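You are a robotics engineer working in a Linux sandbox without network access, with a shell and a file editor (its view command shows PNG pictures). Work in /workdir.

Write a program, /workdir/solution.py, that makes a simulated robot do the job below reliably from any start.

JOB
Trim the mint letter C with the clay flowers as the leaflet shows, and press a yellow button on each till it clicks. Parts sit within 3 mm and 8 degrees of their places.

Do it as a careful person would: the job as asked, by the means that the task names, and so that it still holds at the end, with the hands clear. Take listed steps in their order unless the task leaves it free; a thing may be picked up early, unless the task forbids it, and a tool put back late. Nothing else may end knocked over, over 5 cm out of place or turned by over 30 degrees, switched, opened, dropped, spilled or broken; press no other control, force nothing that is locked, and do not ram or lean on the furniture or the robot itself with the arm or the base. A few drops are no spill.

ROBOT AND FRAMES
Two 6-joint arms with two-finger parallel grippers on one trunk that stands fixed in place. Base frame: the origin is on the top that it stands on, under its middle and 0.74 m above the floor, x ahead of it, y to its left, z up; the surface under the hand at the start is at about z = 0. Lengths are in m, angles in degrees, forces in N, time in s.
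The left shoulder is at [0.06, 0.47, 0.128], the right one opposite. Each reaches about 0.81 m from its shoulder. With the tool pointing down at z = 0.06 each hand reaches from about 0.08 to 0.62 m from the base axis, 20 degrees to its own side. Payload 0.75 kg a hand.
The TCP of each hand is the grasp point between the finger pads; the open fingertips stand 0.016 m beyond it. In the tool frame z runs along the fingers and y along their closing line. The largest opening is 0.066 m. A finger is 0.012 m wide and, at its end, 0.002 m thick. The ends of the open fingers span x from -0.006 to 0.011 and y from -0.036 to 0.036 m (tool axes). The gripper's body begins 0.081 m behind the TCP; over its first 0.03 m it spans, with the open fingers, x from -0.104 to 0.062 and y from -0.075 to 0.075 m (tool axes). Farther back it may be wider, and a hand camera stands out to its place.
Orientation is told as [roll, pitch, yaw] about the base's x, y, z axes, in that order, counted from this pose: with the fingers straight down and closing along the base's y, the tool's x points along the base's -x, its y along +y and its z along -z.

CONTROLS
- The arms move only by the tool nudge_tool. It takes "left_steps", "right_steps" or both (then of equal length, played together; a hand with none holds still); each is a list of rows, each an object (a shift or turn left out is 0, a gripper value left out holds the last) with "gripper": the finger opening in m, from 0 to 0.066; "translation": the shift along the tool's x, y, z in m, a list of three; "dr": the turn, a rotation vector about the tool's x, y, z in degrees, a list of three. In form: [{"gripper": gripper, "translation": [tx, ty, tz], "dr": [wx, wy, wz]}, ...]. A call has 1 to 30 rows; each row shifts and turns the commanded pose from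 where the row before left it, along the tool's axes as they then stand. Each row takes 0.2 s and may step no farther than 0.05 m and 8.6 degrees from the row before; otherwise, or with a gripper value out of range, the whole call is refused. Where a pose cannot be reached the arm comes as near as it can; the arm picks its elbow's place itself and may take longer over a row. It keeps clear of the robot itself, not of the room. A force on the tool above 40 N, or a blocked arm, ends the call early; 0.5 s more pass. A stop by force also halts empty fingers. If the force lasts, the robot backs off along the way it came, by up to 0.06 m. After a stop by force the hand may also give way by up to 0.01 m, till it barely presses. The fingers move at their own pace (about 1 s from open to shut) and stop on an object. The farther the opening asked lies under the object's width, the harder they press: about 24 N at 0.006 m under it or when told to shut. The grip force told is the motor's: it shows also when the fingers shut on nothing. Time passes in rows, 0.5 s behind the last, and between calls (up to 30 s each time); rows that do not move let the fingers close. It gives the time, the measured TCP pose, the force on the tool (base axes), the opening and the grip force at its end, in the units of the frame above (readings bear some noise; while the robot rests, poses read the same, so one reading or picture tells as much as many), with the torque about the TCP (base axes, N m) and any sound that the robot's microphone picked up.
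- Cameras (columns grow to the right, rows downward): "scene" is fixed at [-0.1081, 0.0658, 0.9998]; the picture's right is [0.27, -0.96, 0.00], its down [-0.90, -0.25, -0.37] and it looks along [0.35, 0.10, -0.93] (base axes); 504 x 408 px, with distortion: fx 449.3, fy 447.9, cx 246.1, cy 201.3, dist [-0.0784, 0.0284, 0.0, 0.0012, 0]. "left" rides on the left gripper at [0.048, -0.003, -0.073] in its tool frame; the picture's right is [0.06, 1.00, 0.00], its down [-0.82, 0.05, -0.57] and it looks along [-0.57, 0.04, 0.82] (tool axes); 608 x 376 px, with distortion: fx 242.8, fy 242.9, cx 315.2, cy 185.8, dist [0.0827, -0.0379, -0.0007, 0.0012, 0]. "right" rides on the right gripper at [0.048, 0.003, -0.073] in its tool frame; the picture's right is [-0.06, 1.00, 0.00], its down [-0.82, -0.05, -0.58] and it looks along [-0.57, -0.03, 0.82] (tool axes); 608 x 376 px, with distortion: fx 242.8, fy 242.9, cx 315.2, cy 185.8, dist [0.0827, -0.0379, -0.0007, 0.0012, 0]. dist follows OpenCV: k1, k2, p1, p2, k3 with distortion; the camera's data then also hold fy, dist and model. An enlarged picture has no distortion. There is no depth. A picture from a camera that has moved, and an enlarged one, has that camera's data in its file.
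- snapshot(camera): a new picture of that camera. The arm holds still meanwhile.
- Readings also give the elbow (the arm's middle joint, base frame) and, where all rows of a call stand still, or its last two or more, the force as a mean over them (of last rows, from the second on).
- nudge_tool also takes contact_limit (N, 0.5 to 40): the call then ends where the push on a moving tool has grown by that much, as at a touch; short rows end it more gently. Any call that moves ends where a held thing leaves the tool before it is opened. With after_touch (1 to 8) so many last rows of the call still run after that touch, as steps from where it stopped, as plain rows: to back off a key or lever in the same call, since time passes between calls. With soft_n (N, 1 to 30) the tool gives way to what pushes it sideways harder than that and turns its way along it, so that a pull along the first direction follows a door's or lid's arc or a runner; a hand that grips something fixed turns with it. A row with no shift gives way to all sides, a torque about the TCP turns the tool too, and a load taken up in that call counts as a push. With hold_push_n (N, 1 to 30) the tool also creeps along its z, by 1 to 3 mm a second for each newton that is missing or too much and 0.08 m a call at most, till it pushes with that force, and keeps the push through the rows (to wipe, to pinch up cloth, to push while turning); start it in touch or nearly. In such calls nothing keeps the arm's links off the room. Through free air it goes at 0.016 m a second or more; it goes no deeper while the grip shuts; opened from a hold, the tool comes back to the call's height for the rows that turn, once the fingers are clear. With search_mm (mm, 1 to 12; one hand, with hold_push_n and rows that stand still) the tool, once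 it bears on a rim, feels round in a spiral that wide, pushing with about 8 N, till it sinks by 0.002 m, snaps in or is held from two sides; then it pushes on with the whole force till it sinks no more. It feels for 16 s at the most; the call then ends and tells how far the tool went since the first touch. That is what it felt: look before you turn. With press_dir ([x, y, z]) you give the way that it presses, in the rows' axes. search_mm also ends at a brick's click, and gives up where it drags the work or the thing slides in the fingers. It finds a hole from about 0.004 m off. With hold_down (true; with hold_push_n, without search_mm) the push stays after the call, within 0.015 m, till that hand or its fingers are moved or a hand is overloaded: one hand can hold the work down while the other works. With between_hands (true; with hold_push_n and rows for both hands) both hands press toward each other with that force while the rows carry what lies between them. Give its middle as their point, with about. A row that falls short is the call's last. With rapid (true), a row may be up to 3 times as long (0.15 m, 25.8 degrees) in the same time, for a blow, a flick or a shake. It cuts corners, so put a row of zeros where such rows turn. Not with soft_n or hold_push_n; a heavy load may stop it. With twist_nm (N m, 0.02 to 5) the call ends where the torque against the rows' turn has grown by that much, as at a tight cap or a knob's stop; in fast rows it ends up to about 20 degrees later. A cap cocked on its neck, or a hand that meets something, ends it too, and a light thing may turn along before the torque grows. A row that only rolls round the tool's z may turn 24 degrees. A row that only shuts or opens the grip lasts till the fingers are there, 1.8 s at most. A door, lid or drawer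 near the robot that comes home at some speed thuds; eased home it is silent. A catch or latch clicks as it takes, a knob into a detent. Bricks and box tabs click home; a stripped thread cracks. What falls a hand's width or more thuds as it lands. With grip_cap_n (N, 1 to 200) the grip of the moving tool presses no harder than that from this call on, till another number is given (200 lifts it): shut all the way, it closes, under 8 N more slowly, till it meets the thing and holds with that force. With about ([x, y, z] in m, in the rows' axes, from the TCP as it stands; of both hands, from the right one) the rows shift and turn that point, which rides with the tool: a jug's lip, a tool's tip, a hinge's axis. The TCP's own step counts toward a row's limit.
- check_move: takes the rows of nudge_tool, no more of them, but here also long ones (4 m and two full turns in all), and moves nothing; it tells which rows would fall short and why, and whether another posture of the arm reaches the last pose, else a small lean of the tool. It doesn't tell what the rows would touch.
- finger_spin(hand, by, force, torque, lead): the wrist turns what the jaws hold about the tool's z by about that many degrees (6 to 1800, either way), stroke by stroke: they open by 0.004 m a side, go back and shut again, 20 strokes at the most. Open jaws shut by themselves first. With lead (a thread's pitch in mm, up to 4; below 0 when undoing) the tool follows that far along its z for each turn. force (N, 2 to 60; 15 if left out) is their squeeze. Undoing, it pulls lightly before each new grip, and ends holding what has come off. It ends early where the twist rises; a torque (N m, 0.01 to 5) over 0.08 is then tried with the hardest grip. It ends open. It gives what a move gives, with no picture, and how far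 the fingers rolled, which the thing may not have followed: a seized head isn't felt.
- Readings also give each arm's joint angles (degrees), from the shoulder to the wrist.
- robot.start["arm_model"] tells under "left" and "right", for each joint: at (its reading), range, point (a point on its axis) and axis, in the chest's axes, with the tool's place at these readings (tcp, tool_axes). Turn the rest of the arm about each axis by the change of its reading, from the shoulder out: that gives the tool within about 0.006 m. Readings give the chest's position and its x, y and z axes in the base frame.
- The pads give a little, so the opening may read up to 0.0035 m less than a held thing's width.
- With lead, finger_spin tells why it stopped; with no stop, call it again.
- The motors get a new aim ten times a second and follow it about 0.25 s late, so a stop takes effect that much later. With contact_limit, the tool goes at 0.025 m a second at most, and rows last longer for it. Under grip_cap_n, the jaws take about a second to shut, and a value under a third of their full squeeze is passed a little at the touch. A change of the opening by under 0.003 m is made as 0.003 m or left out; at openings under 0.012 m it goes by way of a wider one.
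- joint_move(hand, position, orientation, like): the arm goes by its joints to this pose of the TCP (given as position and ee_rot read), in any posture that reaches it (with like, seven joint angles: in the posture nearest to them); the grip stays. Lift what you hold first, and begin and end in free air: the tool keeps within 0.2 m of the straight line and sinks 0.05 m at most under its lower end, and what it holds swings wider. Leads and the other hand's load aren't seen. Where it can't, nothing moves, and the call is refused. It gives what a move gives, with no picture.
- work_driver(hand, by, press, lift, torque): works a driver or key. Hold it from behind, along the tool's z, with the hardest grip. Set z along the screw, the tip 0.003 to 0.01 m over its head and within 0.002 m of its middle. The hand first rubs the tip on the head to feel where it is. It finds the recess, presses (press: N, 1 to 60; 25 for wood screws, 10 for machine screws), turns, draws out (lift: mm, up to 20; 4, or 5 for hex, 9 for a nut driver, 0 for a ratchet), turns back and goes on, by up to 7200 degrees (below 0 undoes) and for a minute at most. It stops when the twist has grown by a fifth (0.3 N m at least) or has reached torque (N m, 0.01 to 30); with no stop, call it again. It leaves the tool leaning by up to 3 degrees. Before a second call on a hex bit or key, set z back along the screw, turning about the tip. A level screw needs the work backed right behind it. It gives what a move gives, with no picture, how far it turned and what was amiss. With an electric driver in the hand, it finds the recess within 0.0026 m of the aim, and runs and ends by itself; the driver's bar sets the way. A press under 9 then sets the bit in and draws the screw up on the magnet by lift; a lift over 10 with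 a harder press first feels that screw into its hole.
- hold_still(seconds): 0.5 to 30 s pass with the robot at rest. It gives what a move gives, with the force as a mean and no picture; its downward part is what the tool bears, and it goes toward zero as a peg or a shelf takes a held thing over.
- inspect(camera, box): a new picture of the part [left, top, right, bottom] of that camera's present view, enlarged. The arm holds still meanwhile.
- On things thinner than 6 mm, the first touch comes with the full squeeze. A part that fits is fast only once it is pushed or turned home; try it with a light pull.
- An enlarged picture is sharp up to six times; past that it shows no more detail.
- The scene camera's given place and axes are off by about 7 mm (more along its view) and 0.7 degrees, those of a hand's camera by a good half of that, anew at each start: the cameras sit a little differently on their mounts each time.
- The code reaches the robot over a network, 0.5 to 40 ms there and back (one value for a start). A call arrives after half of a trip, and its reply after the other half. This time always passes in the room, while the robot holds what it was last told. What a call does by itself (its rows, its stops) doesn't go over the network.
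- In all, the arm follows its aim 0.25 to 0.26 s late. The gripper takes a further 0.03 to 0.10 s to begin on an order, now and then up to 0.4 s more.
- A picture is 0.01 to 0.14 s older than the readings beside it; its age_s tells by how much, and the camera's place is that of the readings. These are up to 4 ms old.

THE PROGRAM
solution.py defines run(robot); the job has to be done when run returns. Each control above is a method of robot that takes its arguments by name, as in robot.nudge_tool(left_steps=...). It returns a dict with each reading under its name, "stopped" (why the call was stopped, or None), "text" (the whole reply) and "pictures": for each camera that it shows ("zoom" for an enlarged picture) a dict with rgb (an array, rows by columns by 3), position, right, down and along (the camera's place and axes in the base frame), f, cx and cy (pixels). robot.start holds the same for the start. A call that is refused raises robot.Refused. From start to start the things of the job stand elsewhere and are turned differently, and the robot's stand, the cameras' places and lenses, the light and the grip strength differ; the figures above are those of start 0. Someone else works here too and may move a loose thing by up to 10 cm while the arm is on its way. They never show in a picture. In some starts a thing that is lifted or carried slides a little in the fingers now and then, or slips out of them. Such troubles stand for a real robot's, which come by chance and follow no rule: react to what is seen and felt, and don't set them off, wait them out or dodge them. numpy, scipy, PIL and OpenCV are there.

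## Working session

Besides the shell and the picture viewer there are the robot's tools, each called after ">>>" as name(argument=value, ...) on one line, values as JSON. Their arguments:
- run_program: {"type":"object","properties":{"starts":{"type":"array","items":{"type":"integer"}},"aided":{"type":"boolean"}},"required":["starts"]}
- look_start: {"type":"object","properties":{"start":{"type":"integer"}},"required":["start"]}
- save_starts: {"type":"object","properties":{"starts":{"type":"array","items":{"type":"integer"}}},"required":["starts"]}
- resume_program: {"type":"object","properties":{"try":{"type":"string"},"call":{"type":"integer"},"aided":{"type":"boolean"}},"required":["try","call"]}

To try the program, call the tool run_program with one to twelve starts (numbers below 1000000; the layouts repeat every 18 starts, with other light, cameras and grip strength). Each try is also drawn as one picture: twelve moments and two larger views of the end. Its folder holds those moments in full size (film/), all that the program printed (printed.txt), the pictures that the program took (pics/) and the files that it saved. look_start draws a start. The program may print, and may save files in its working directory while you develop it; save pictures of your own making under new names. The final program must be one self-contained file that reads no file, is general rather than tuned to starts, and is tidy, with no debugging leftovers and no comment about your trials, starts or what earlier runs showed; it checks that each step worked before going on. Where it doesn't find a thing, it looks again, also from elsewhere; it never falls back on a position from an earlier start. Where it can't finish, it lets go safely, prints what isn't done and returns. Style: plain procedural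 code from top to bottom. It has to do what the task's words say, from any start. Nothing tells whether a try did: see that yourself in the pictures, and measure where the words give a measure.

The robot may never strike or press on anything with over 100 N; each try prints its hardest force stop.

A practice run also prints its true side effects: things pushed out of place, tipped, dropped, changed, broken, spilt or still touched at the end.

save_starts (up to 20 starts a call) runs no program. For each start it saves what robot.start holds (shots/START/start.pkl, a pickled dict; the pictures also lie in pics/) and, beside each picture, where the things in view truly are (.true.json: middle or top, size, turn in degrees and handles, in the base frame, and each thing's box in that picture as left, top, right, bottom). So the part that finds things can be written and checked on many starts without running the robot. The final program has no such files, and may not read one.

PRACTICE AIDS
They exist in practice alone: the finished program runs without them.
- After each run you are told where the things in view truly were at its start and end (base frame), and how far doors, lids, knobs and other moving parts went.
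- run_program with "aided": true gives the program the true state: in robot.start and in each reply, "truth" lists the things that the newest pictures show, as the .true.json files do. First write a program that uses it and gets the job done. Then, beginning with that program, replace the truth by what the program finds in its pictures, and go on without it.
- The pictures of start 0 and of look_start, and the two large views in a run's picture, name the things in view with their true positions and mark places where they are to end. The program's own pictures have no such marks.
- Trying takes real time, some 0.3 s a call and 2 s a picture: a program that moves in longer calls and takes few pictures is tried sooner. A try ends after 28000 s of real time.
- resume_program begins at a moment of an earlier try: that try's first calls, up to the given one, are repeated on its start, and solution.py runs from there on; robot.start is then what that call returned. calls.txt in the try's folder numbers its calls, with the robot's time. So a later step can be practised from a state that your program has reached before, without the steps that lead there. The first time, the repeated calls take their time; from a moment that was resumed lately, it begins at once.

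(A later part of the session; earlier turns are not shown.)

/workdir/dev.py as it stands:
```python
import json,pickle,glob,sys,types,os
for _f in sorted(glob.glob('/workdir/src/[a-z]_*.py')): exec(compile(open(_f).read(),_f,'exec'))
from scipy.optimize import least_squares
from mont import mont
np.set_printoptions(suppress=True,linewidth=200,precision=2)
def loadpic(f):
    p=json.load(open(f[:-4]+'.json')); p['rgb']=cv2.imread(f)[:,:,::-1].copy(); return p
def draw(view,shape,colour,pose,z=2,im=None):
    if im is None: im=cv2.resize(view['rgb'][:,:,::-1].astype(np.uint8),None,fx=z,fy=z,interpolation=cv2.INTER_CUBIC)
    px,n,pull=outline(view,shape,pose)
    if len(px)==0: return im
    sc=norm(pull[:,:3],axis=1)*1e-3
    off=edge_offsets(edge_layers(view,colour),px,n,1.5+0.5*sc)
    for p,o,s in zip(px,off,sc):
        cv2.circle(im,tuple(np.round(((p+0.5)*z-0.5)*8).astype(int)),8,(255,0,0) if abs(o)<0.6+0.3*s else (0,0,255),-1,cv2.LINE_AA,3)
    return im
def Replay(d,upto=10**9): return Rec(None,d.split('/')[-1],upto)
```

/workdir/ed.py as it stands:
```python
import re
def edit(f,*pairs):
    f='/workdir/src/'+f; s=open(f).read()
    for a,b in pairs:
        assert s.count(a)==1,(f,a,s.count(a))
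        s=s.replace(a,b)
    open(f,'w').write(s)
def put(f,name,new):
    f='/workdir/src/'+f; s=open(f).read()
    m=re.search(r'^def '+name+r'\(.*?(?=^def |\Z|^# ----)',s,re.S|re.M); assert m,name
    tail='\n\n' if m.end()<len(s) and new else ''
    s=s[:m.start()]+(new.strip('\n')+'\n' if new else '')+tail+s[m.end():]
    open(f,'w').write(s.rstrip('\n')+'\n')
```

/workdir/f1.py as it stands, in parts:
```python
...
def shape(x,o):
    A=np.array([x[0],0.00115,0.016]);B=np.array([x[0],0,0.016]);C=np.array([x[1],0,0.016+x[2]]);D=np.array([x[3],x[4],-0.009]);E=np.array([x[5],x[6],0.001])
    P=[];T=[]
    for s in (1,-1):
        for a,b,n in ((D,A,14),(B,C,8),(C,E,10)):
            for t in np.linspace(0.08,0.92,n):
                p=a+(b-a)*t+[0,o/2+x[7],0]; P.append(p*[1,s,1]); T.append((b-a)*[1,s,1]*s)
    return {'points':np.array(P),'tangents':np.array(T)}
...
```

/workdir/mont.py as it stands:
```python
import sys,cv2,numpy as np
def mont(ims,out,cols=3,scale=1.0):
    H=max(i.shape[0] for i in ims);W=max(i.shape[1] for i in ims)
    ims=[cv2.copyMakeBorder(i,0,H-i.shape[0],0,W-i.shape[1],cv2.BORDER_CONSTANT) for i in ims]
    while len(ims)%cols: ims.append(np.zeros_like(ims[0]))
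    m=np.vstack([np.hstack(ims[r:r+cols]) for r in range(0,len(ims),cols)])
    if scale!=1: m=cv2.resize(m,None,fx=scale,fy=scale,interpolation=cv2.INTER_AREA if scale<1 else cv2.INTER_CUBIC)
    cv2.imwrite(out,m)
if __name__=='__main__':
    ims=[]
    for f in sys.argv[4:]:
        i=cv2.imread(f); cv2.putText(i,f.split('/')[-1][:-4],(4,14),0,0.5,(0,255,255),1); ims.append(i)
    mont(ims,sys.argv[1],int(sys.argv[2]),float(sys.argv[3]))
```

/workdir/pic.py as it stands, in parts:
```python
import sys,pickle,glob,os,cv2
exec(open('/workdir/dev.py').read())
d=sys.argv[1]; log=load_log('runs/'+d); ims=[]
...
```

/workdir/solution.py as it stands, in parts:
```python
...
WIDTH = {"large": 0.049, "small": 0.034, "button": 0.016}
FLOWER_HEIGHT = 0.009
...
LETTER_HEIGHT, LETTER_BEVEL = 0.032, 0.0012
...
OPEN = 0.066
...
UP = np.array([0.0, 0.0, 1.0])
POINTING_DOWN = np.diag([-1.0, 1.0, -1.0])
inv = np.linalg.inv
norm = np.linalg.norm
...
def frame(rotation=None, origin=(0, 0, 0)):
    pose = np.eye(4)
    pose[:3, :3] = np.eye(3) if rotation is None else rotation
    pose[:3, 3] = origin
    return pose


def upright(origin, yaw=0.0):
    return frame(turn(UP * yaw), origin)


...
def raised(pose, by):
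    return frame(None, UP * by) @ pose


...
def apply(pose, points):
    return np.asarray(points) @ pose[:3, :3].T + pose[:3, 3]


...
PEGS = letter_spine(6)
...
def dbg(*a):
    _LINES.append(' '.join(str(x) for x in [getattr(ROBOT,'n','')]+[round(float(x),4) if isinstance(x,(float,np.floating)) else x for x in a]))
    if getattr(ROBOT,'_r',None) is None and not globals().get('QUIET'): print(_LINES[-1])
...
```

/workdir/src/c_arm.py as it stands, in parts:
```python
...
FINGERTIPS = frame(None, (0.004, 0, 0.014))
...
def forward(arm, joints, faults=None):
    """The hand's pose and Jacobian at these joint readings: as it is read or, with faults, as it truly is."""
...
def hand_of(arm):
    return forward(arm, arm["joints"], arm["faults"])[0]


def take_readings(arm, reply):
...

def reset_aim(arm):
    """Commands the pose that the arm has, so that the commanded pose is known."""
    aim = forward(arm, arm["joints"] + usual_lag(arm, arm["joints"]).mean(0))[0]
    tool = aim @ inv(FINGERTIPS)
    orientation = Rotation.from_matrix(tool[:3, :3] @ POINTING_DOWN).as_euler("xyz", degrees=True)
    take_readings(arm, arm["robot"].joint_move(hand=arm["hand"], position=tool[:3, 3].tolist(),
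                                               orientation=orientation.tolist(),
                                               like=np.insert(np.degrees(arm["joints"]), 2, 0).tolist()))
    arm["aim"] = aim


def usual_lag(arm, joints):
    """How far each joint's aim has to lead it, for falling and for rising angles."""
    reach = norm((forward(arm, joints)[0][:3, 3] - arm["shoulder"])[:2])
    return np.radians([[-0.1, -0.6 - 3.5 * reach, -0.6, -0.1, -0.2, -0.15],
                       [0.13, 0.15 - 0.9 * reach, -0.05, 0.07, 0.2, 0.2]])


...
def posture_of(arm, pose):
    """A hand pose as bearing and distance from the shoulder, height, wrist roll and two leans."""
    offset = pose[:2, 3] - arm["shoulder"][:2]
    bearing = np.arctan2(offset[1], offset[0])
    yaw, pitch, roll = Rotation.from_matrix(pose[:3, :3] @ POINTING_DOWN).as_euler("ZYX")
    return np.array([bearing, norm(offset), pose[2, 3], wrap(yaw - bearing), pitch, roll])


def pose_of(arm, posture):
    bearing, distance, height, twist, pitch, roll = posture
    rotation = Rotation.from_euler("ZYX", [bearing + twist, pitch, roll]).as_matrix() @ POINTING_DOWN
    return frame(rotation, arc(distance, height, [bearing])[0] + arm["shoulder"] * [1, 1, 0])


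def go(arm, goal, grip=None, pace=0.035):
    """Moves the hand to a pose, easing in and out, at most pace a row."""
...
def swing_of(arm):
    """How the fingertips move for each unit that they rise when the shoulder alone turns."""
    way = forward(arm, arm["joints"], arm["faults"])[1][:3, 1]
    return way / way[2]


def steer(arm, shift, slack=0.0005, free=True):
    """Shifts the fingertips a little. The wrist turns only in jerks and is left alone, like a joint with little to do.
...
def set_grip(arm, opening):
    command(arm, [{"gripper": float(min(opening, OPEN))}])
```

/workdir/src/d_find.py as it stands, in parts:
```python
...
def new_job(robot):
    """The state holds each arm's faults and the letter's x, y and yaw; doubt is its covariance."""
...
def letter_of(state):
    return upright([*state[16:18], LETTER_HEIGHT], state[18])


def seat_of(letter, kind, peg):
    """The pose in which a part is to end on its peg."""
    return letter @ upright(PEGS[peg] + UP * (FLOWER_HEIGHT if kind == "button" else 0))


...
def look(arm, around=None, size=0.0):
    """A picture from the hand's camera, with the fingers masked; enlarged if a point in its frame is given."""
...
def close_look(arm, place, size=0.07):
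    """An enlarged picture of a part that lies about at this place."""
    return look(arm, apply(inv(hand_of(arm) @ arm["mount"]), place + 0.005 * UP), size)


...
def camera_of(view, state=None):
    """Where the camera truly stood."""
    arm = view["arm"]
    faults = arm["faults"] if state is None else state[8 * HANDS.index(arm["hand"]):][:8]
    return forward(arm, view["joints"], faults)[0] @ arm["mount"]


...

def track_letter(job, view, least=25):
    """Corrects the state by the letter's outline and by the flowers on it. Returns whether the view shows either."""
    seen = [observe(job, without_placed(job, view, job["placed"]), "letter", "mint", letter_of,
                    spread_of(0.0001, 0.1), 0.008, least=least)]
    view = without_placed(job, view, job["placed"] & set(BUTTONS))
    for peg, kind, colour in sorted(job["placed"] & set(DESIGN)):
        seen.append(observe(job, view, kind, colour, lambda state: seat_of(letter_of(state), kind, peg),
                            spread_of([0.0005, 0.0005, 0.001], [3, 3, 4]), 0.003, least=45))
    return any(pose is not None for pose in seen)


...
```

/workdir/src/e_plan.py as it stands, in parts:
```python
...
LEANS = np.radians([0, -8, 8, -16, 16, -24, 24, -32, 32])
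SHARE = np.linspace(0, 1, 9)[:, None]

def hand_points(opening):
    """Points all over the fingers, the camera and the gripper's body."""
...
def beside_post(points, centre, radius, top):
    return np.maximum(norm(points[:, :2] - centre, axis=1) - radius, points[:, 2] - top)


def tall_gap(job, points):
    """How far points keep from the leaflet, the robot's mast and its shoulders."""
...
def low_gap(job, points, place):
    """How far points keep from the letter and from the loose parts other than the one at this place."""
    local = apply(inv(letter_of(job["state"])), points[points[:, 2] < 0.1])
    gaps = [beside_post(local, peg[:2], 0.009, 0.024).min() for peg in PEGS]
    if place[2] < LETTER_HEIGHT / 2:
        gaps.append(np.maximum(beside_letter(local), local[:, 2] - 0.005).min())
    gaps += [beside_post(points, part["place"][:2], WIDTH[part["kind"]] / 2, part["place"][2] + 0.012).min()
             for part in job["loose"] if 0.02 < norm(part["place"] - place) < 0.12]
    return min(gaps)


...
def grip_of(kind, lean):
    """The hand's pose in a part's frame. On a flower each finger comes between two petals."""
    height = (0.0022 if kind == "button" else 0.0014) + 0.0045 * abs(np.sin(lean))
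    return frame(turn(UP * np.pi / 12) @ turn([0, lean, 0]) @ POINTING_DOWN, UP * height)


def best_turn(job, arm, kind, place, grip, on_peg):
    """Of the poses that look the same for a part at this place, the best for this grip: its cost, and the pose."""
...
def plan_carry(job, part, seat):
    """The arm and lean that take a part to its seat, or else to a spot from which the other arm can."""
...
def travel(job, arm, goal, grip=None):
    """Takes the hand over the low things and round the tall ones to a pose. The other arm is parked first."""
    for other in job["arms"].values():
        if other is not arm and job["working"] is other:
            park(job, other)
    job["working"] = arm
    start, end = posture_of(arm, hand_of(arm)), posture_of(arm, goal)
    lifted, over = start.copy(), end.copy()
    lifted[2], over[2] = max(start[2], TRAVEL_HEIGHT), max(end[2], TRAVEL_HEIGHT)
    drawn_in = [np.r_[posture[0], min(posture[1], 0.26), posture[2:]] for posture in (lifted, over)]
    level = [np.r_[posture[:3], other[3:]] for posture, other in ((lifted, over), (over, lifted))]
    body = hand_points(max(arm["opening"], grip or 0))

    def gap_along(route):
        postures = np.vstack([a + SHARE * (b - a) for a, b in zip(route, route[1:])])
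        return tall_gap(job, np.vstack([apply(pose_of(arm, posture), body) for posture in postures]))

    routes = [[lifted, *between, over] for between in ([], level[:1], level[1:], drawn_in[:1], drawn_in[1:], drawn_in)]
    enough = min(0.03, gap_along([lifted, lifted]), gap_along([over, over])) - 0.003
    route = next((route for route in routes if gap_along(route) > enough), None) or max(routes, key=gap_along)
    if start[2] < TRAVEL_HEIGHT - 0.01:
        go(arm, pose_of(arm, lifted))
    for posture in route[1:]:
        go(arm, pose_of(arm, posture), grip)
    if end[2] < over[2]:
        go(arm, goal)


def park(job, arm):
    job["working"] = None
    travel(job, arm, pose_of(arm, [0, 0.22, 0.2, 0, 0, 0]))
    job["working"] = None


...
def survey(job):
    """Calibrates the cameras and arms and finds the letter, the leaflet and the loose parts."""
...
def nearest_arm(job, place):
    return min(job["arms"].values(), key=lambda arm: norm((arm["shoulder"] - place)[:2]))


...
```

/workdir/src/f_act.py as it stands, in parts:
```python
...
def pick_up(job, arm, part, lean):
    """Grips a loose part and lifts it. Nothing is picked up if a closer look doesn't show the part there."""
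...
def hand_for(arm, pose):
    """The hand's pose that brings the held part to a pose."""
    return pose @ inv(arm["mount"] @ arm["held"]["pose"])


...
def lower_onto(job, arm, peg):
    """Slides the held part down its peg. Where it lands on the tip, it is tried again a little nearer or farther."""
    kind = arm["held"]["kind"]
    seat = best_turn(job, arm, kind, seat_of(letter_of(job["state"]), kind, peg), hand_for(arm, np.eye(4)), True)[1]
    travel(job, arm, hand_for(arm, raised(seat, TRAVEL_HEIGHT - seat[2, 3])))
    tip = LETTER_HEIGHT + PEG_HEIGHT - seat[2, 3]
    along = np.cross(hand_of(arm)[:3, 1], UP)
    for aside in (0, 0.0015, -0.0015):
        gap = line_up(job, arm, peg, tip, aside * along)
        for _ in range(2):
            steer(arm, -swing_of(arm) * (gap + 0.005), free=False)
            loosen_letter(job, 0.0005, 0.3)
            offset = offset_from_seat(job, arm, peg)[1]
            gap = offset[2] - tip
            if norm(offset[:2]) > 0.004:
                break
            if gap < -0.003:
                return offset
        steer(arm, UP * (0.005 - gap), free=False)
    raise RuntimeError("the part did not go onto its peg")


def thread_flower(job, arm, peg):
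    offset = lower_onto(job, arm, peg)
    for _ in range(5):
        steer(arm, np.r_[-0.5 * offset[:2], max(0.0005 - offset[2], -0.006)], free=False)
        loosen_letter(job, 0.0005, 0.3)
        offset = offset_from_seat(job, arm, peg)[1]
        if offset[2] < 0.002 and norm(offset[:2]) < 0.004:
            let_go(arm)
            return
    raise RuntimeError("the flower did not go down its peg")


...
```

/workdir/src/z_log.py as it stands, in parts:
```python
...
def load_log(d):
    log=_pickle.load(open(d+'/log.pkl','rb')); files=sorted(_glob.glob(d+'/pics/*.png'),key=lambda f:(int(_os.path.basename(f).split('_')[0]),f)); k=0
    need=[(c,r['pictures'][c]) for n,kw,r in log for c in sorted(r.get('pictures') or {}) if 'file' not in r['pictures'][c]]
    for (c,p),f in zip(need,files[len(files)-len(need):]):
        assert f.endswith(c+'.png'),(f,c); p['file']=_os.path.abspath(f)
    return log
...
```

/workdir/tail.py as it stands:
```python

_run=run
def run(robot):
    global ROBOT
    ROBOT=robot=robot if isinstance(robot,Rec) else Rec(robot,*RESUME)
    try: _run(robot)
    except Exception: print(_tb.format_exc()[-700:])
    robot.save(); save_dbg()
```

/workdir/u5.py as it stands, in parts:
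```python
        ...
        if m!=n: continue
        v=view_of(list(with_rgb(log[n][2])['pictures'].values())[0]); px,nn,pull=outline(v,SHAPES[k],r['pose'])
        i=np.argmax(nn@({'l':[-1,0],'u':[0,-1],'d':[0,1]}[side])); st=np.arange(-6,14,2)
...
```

View /workdir/v/a.png

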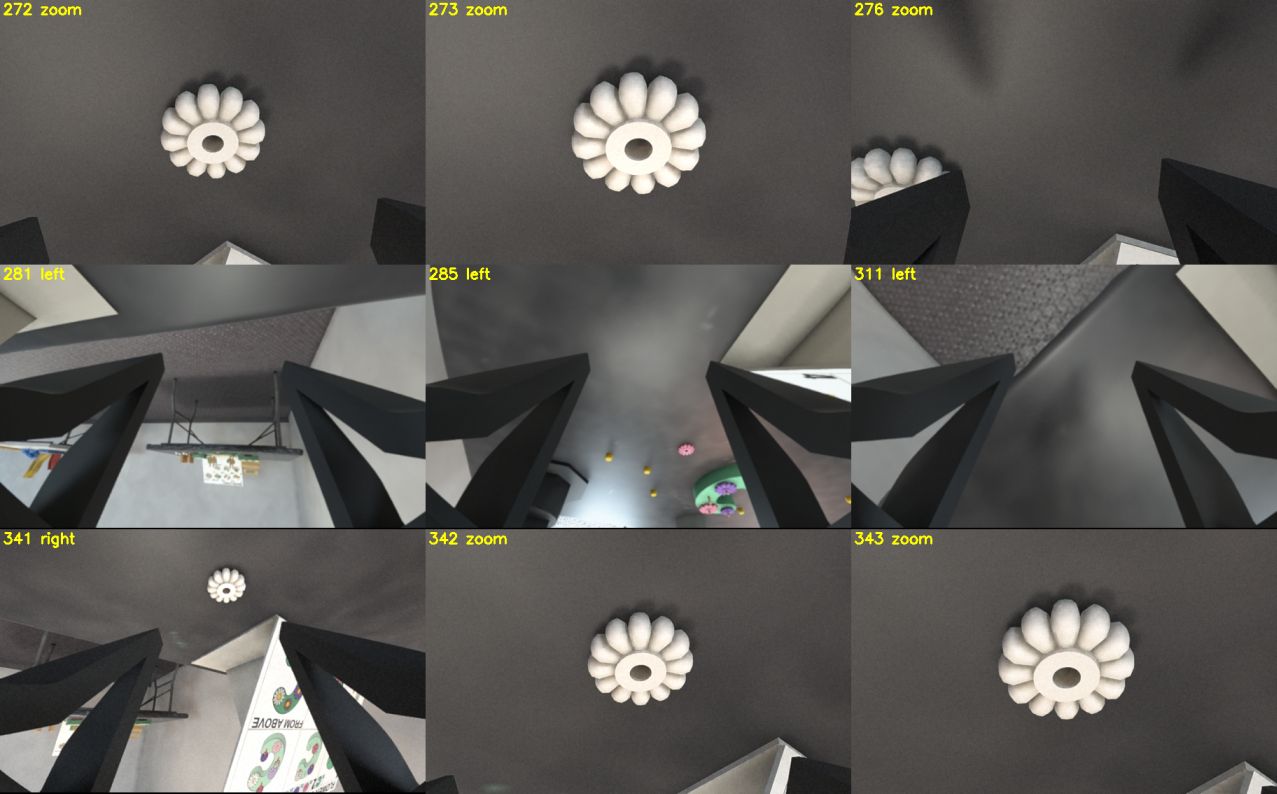

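```bash
cd /workdir; cp -r src src_018; cat > e1.py <<'E'
from ed import *
edit('e_plan.py',
('SHARE = np.linspace(0, 1, 9)[:, None]','SHARES = np.linspace(0, 1, 13)'),
('''    if place[2] < LETTER_HEIGHT / 2:
''','''    gaps += [beside_post(local, PEGS[peg, :2], WIDTH[kind] / 2, FLOWER_HEIGHT).min() for peg, kind, _ in job["placed"]]
    if place[2] < LETTER_HEIGHT - 0.003:
'''),
('''    def gap_along(route):
        postures = np.vstack([a + SHARE * (b - a) for a, b in zip(route, route[1:])])
        return tall_gap(job, np.vstack([apply(pose_of(arm, posture), body) for posture in postures]))
''','''    def margins(route):
        poses = [pose_of(arm, a + share * (b - a)) for a, b in zip(route, route[1:]) for share in SHARES]
        return np.array([tall_gap(job, np.vstack([apply(pose, body) for pose in poses])),
                         min(reach_left(arm, pose) for pose in poses)])
'''),
('''    enough = min(0.03, gap_along([lifted, lifted]), gap_along([over, over])) - 0.003
    route = next((route for route in routes if gap_along(route) > enough), None) or max(routes, key=gap_along)
''','''    enough = np.min([[0.03, 0], margins([lifted, lifted]), margins([over, over])], 0) - 0.003
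    route = max(routes, key=lambda route: min(0, *(margins(route) - enough)))
'''))
put('e_plan.py','strain','''
def wrist_of(arm, hand):
    """Where the wrist lies from the shoulder."""
    return hand[:3, 3] - 0.214 * hand[:3, 2] - arm["shoulder"]


def reach_left(arm, hand):
    """How far a hand pose keeps from stretching the arm straight and from bending the wrist to its stop."""
    wrist = wrist_of(arm, hand)
    slope = np.arcsin(wrist[2] / norm(wrist)) - np.arccos(min(1, norm(wrist) / 0.606))
    forearm = np.r_[np.cos(slope) * wrist[:2] / norm(wrist[:2]), np.sin(slope)]
    return min(0.58 - norm(wrist), 0.3 * (np.radians(118) - np.arccos(forearm @ hand[:3, 2])))


def strain(arm, hand):
    """How awkward a hand pose is for the arm; over 100 if it is out of reach."""
    wrist = wrist_of(arm, hand)
    bearing, _, _, twist = np.abs(posture_of(arm, hand)[:4])
    return (max(0, (norm(wrist) - 0.47) / 0.04) ** 2 + max(0, (0.18 - norm(wrist[:2])) / 0.03) ** 2 + 0.05 * twist
            + 100 * (reach_left(arm, hand) < 0 or twist > 2.8 or bearing > 2.1))
''')
edit('f_act.py',
('steer(arm, -swing_of(arm) * (gap + 0.005), free=False)','steer(arm, -swing_of(arm) * max(gap + 0.005, 0.0045), free=False)'),
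('''    for _ in range(5):
        steer(arm, np.r_[-0.5''','''    for attempt in range(5):
        steer(arm, np.r_[-0.5'''),
('if offset[2] < 0.002 and norm','if offset[2] < 0.002 + 0.0008 * attempt and norm'))
edit('d_find.py',('def track_letter(job, view, least=25):','def track_letter(job, view, least=15):'))
put('c_arm.py','reset_aim','''
def reset_aim(arm):
    """Commands the pose that the arm has, so that the commanded pose is known."""
    arm["aim"] = forward(arm, arm["joints"] + usual_lag(arm, arm["joints"]).mean(0))[0]
    tool = arm["aim"] @ inv(FINGERTIPS)
    orientation = Rotation.from_matrix(tool[:3, :3] @ POINTING_DOWN).as_euler("xyz", degrees=True)
    take_readings(arm, arm["robot"].joint_move(hand=arm["hand"], position=tool[:3, 3].tolist(),
                                               orientation=orientation.tolist(),
                                               like=np.insert(np.degrees(arm["joints"]), 2, 0).tolist()))
''')
E
python3 e1.py; cat > inj_drop.py <<'E'

# dev experiment: drop parts in mid-carry and photograph them
def _run(robot):
    rng=np.random.default_rng(int(abs(robot.start['left_joint angles'][0]*1000+robot.start['right_position'][0]*1e5)))
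    job=new_job(robot); survey(job); job['last place']=letter_of(job['state'])[:3,3]
    shots=[]
    parts=[p for p in job['loose'] if p['kind']=='button']+[p for p in job['loose'] if p['kind']!='button' and p['doubt']<0.7][:3]
    for i,part in enumerate(parts):
        try:
            kind,colour=part['kind'],part['colour']; peg=i%6
            job['loose']=[p for p in job['loose'] if p is not part]
            seat=seat_of(letter_of(job['state']),kind,peg)
            arm,lean,spot=plan_carry(job,part,seat)
            pick_up(job,arm,part,lean)
            if not arm['held']: continue
            mode=['move','edge','move','edge','tilt','tilt'][i] if i<6 else 'edge'
            grip=hand_for(arm,np.eye(4))
            if mode=='edge':
                a=rng.uniform(0,2*np.pi); pk=PEGS[peg]; out=pk/norm(pk)
                tgt=letter_of(job['state'])@upright(pk+out*rng.uniform(0.02,0.034)+UP*0.036)
                c,tgt=best_turn(job,arm,kind,tgt,grip,True)
                if c<100: travel(job,arm,tgt@grip)
                else: go(arm,raised(hand_of(arm),0.05))
                arm['held']=None; set_grip(arm,0.066)
            else:
                go(arm,raised(hand_of(arm),0.05))
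                h=hand_of(arm); p=posture_of(arm,h)
                if mode=='tilt':
                    p[4]=-np.sign(p[4]+1e-3)*0.6; p[1]=min(p[1],0.4); go(arm,pose_of(arm,p)); h=hand_of(arm)
                p=posture_of(arm,h); p[1]+=0.1*np.sign(0.36-p[1])
                arm['held']=None
                go(arm,pose_of(arm,p),0.03)
            robot.hold_still(seconds=1.5)
            r=robot.snapshot(camera='scene')
            dbg('DROP',kind,colour,mode,np.round(hand_of(arm)[:3,3]*1e3),[(np.round(np.array(t['centre'])*1e3).astype(int).tolist(),t['tilt']) for t in r['truth'] if ('button' in t['name'])==(kind=='button') and ('flower' in t['name'])])
        except RuntimeError as e:
            dbg('MISHAP',e); job['working']['held']=None; set_grip(job['working'],0.066); go(job['working'],raised(hand_of(job['working']),0.05))
    park(job,job['working'])
    truth=robot.snapshot(camera='scene')['truth']
    for t in truth:
        if 'flower' in t['name'] and (t['tilt']>5 or t['centre'][2]>0.01 or rng.random()<0.1):
            c=np.array(t['centre']); arm=nearest_arm(job,c); kind='button' if 'button' in t['name'] else t['name'].split()[0]
            for lean,k in ((0,0),(-0.3,0),(0.3,1),(0,2)):
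                g=grip_of('button',lean)
                opts=[]
                for j in range(12):
                    hand=upright([c[0],c[1],max(0,c[2]-0.006)],j*np.pi/6)@g@frame(None,-UP*0.07/np.cos(lean))
                    if strain(arm,hand)<100 and tall_gap(job,apply(hand,hand_points(OPEN)))>0.02: opts.append(hand)
                if not opts: continue
                travel(job,arm,opts[(k*len(opts))//3],OPEN)
                v=look(arm); track_letter(job,v); z=close_look(arm,c-0.005*UP,0.09)
                shots.append(dict(n=robot.n,truth=t,kind=kind,camera=camera_of(z),state=job['state'].copy()))
    robot.notes+=shots
    park(job,job['working'])
E
cat > build.sh <<'E'
#!/bin/bash
# usage: [INJ=file] build.sh [run_dir call]
cd /workdir
if [ -n "$1" ]; then R="RESUME=('$1',$2)"; else R="RESUME=()"; fi
(cat src/*.py; echo "$R"; cat tail.py; [ -n "$INJ" ] && cat $INJ) > solution.py; python3 -m pyflakes solution.py 2>/dev/null | head; python3 -c "import ast;ast.parse(open('/workdir/solution.py').read())"
E
INJ=inj_drop.py ./build.sh
```

```text
(no output)
```

>>> run_program(starts=[0,2,17], aided=true)

```text
start 0: the program ran to its end; ended at 470 s after 286 calls; force stops 0; side effects: none; picture: runs/019_start0/film.png
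truly, at the start (base frame, m): pegged cee letter middle [0.35, 0.059, 0.024], turned -90.0 degrees; large clay flower middle [0.285, -0.233, 0.005], turned 111.0 degrees; small clay flower middle [0.429, 0.267, 0.005], turned 32.0 degrees; large clay flower middle [0.182, 0.059, 0.005], turned -80.0 degrees; small clay flower middle [0.313, -0.133, 0.005], turned 3.0 degrees; large clay flower middle [0.079, -0.195, 0.005], turned -42.0 degrees; small clay flower middle [0.197, 0.373, 0.005], turned 74.0 degrees; flower button middle [0.294, -0.059, 0.007], turned 125.0 degrees; flower button middle [0.434, 0.391, 0.007], turned 96.0 degrees; flower button middle [0.486, 0.036, 0.007], turned -67.0 degrees; flower button middle [0.408, -0.086, 0.007], turned 137.0 degrees; flower button middle [0.511, -0.199, 0.007], turned -127.0 degrees; flower button middle [0.341, 0.161, 0.007], turned -3.0 degrees; leaflet middle [0.619, 0.056, 0.133], turned -92.0 degrees
truly, at the end (base frame, m): pegged cee letter middle [0.35, 0.059, 0.024], turned -90.0 degrees; large clay flower middle [0.454, -0.04, 0.005], turned 150.0 degrees; small clay flower middle [0.429, 0.267, 0.005], turned 32.0 degrees; large clay flower middle [0.182, 0.059, 0.005], turned -80.0 degrees; small clay flower middle [0.313, -0.134, 0.005], turned 3.0 degrees; large clay flower middle [0.079, -0.205, 0.005], turned -42.0 degrees; small clay flower middle [0.197, 0.373, 0.005], turned 74.0 degrees; flower button middle [0.25, 0.241, 0.007], turned -164.0 degrees; flower button middle [0.467, 0.38, 0.007], turned 58.0 degrees; flower button middle [0.505, 0.083, 0.007], turned 164.0 degrees; flower button middle [0.414, -0.08, 0.007], turned 139.0 degrees; flower button middle [0.63, -0.209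, 0.007], turned -125.0 degrees; flower button middle [0.337, 0.2, 0.007], turned 0.0 degrees

start 2: the program ran to its end; ended at 486 s after 310 calls; force stops 0; side effects: none; picture: runs/019_start2/film.png
truly, at the start (base frame, m): pegged cee letter middle [0.264, -0.025, 0.024], turned -91.0 degrees; large clay flower middle [0.184, -0.303, 0.005], turned -112.0 degrees; small clay flower middle [0.223, 0.093, 0.005], turned -73.0 degrees; large clay flower middle [0.111, 0.048, 0.005], turned 39.0 degrees; small clay flower middle [0.416, -0.201, 0.005], turned -55.0 degrees; large clay flower middle [0.17, -0.214, 0.005], turned -8.0 degrees; small clay flower middle [0.079, -0.071, 0.005], turned -152.0 degrees; flower button middle [0.122, 0.25, 0.007], turned 162.0 degrees; flower button middle [0.276, 0.208, 0.007], turned 61.0 degrees; flower button middle [0.17, 0.152, 0.007], turned -110.0 degrees; flower button middle [0.108, -0.019, 0.007], turned -50.0 degrees; flower button middle [0.102, -0.274, 0.007], turned 154.0 degrees; flower button middle [0.111, -0.19, 0.007], turned -39.0 degrees; leaflet middle [0.559, 0.024, 0.133], turned -89.0 degrees
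truly, at the end (base frame, m): pegged cee letter middle [0.264, -0.025, 0.024], turned -91.0 degrees; large clay flower middle [0.184, -0.303, 0.005], turned -112.0 degrees; small clay flower middle [0.364, -0.119, 0.005], turned 171.0 degrees; large clay flower middle [0.111, 0.048, 0.005], turned 39.0 degrees; small clay flower middle [0.425, -0.009, 0.005], turned -122.0 degrees; large clay flower middle [0.17, -0.214, 0.005], turned -8.0 degrees; small clay flower middle [0.077, -0.07, 0.005], turned -151.0 degrees; flower button middle [0.117, 0.243, 0.007], turned 154.0 degrees; flower button middle [0.45, -0.005, 0.007], turned 78.0 degrees; flower button middle [0.169, 0.151, 0.007], turned -112.0 degrees; flower button middle [0.164, -0.061, 0.008], turned -152.0 degrees; flower button middle [0.11, -0.215, 0.007], turned -180.0 degrees; flower button middle [0.127, 0.117, 0.008], turned -114.0 degrees

start 17: the program ran to its end; ended at 443 s after 284 calls; force stops 0; side effects: none; picture: runs/019_start17/film.png
truly, at the start (base frame, m): pegged cee letter middle [0.351, -0.089, 0.024], turned -100.0 degrees; large clay flower middle [0.379, -0.427, 0.005], turned 104.0 degrees; small clay flower middle [0.379, 0.163, 0.005], turned -12.0 degrees; large clay flower middle [0.065, 0.122, 0.005], turned -20.0 degrees; small clay flower middle [0.152, -0.105, 0.005], turned 118.0 degrees; large clay flower middle [0.308, -0.3, 0.005], turned -24.0 degrees; small clay flower middle [0.214, 0.242, 0.005], turned 79.0 degrees; flower button middle [0.181, 0.177, 0.007], turned 61.0 degrees; flower button middle [0.222, 0.056, 0.007], turned 118.0 degrees; flower button middle [0.092, -0.033, 0.007], turned -76.0 degrees; flower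 button middle [0.218, -0.231, 0.007], turned -70.0 degrees; flower button middle [0.232, -0.31, 0.007], turned 111.0 degrees; flower button middle [0.183, -0.208, 0.007], turned 9.0 degrees; leaflet middle [0.605, -0.138, 0.133], turned -92.0 degrees
truly, at the end (base frame, m): pegged cee letter middle [0.351, -0.089, 0.024], turned -100.0 degrees; large clay flower middle [0.379, -0.427, 0.005], turned 104.0 degrees; small clay flower middle [0.382, 0.164, 0.005], turned -12.0 degrees; large clay flower middle [0.408, 0.0, 0.005], turned 94.0 degrees; small clay flower middle [0.152, -0.105, 0.005], turned 118.0 degrees; large clay flower middle [0.308, -0.3, 0.005], turned -24.0 degrees; small clay flower middle [0.215, 0.243, 0.005], turned 80.0 degrees; flower button middle [0.164, 0.164, 0.007], turned -139.0 degrees; flower button middle [0.456, -0.034, 0.007], turned 139.0 degrees; flower button middle [0.128, -0.085, 0.008], turned -119.0 degrees; flower button middle [0.322, -0.026, 0.038], turned -53.0 degrees; flower button middle [0.296, -0.287, 0.016], turned 113.0 degrees; flower button middle [0.15, -0.147, 0.007], turned 1.0 degrees
```

```bash
cd /workdir; grep -h -E "DROP|MISHAP" runs/019_start*/dbg.txt | cut -c1-260; cat > w2.py <<'E'
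import pickle,cv2,numpy as np
exec(open('/workdir/dev.py').read())
ims=[]
for d in ('019_start0','019_start2','019_start17'):
    log=load_log('runs/'+d)
    for s in pickle.load(open(f'runs/{d}/notes.pkl','rb')):
        i=cv2.imread(log[s['n']][2]['pictures']['zoom']['file']); t=s['truth']
        if s['kind']=='button': h,w=i.shape[:2]; i=cv2.resize(i[h//2-110:h//2+110,w//2-110:w//2+110],(300,300))
        else: i=cv2.resize(i,(300,300))
        cv2.putText(i,f"{d[9:]}:{s['n']} t{t['tilt']} z{t['centre'][2]}",(4,20),0,0.6,(0,255,255),2); ims.append(i)
print(len(ims)); mont(ims,'v/a.png',8,0.62)
E
python3 w2.py
```

```text
58 DROP button yellow move [ 416. -248.   75.] [([294, -59, 7], 0), ([434, 391, 7], 0), ([486, 36, 7], 0), ([408, -86, 7], 0), ([630, -209, 7], 0), ([341, 161, 7], 0)]
82 DROP button yellow edge [441.  72.  72.] [([294, -59, 7], 0), ([505, 83, 7], 180), ([408, -86, 7], 0), ([630, -209, 7], 0), ([341, 161, 7], 0)]
103 DROP button yellow move [ 333. -157.   70.] [([294, -59, 7], 0), ([434, 391, 7], 0), ([505, 83, 7], 180), ([414, -80, 7], 0), ([630, -209, 7], 0), ([341, 161, 7], 0)]
124 DROP button yellow edge [296. 126.  74.] [([250, 241, 7], 0), ([434, 391, 7], 0), ([505, 83, 7], 180), ([414, -80, 7], 0), ([630, -209, 7], 0), ([341, 161, 7], 0)]
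144 DROP button yellow tilt [324. 414.  73.] [([250, 241, 7], 0), ([467, 380, 7], 180), ([505, 83, 7], 180), ([414, -80, 7], 0), ([630, -209, 7], 0), ([341, 161, 7], 0)]
165 DROP button yellow tilt [257. 245.  68.] [([250, 241, 7], 0), ([467, 380, 7], 180), ([505, 83, 7], 180), ([414, -80, 7], 0), ([630, -209, 7], 0), ([337, 200, 7], 0)]
186 DROP large white edge [414.  -2.  73.] [([454, -40, 5], 180), ([429, 267, 5], 0), ([182, 59, 5], 0), ([313, -133, 5], 0), ([79, -195, 5], 0), ([197, 373, 5], 0)]
207 DROP large pink edge [  72. -199.   71.] [([454, -40, 5], 180), ([429, 267, 5], 0), ([182, 59, 5], 0), ([313, -133, 5], 0), ([79, -205, 5], 0), ([197, 373, 5], 0)]
227 DROP small white edge [ 304. -131.   67.] [([454, -40, 5], 180), ([429, 267, 5], 0), ([182, 59, 5], 0), ([313, -134, 5], 0), ([79, -205, 5], 0), ([197, 373, 5], 0)]
56 DROP button yellow move [214.  83.  73.] [([164, 164, 7], 180), ([222, 56, 7], 0), ([92, -33, 7], 0), ([218, -231, 7], 0), ([232, -310, 7], 0), ([183, -208, 7], 0)]
82 DROP button yellow edge [ 436. -101.   71.] [([164, 164, 7], 180), ([441, -27, 7], 180), ([92, -33, 7], 0), ([218, -231, 7], 0), ([232, -310, 7], 0), ([183, -208, 7], 0)]
90 MISHAP the yellow button was lost from sight
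111 DROP button yellow edge [317. -28.  66.] [([164, 164, 7], 180), ([441, -27, 7], 180), ([92, -33, 7], 0), ([322, -26, 38], 0), ([232, -310, 7], 0), ([150, -147, 7], 0)]
130 DROP button yellow tilt [ 296. -241.   72.] [([164, 164, 7], 180), ([441, -27, 7], 180), ([92, -33, 7], 0), ([322, -26, 38], 0), ([296, -287, 16], 0), ([150, -147, 7], 0)]
150 DROP button yellow tilt [  77. -163.   68.] [([164, 164, 7], 180), ([441, -27, 7], 180), ([128, -85, 8], 90), ([322, -26, 38], 0), ([296, -287, 16], 0), ([150, -147, 7], 0)]
169 DROP small pink edge [374. 162.  69.] [([379, -427, 5], 0), ([382, 164, 5], 0), ([65, 122, 5], 0), ([152, -105, 5], 0), ([308, -300, 5], 0), ([214, 242, 5], 0)]
189 DROP small purple edge [208. 242.  72.] [([379, -427, 5], 0), ([382, 164, 5], 0), ([65, 122, 5], 0), ([152, -105, 5], 0), ([308, -300, 5], 0), ([215, 243, 5], 0)]
208 DROP large purple edge [396. -39.  67.] [([379, -427, 5], 0), ([382, 164, 5], 0), ([408, 0, 5], 0), ([152, -105, 5], 0), ([308, -300, 5], 0), ([215, 243, 5], 0)]
57 DROP button yellow move [141. 156.  71.] [([117, 243, 7], 0), ([276, 208, 7], 0), ([170, 152, 7], 0), ([108, -19, 7], 0), ([102, -274, 7], 0), ([111, -190, 7], 0)]
80 DROP button yellow edge [359. -17.  69.] [([117, 243, 7], 0), ([449, -5, 7], 0), ([170, 152, 7], 0), ([108, -19, 7], 0), ([102, -274, 7], 0), ([111, -190, 7], 0)]
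98 DROP button yellow move [193.  59.  73.] [([117, 243, 7], 0), ([449, -5, 7], 0), ([169, 151, 7], 0), ([108, -19, 7], 0), ([102, -274, 7], 0), ([111, -190, 7], 0)]
118 DROP button yellow edge [216.  42.  69.] [([117, 243, 7], 0), ([449, -5, 7], 0), ([169, 151, 7], 0), ([108, -19, 7], 0), ([102, -274, 7], 0), ([127, 117, 8], 90)]
139 DROP button yellow tilt [ 118. -178.   73.] [([117, 243, 7], 0), ([449, -5, 7], 0), ([169, 151, 7], 0), ([108, -19, 7], 0), ([110, -215, 7], 180), ([127, 117, 8], 90)]
158 DROP button yellow tilt [  88. -170.   75.] [([117, 243, 7], 0), ([449, -5, 7], 0), ([169, 151, 7], 0), ([164, -61, 8], 90), ([127, 117, 8], 90)]
180 DROP small pink edge [334. -90.  70.] [([184, -303, 5], 0), ([364, -119, 5], 180), ([111, 48, 5], 0), ([416, -201, 5], 0), ([170, -214, 5], 0), ([77, -70, 5], 0)]
206 DROP small white edge [367. -17.  71.] [([184, -303, 5], 0), ([364, -119, 5], 180), ([111, 48, 5], 0), ([425, -9, 5], 180), ([170, -214, 5], 0), ([77, -70, 5], 0)]
230 MISHAP the fingers could not be brought round the large white flower
60
```

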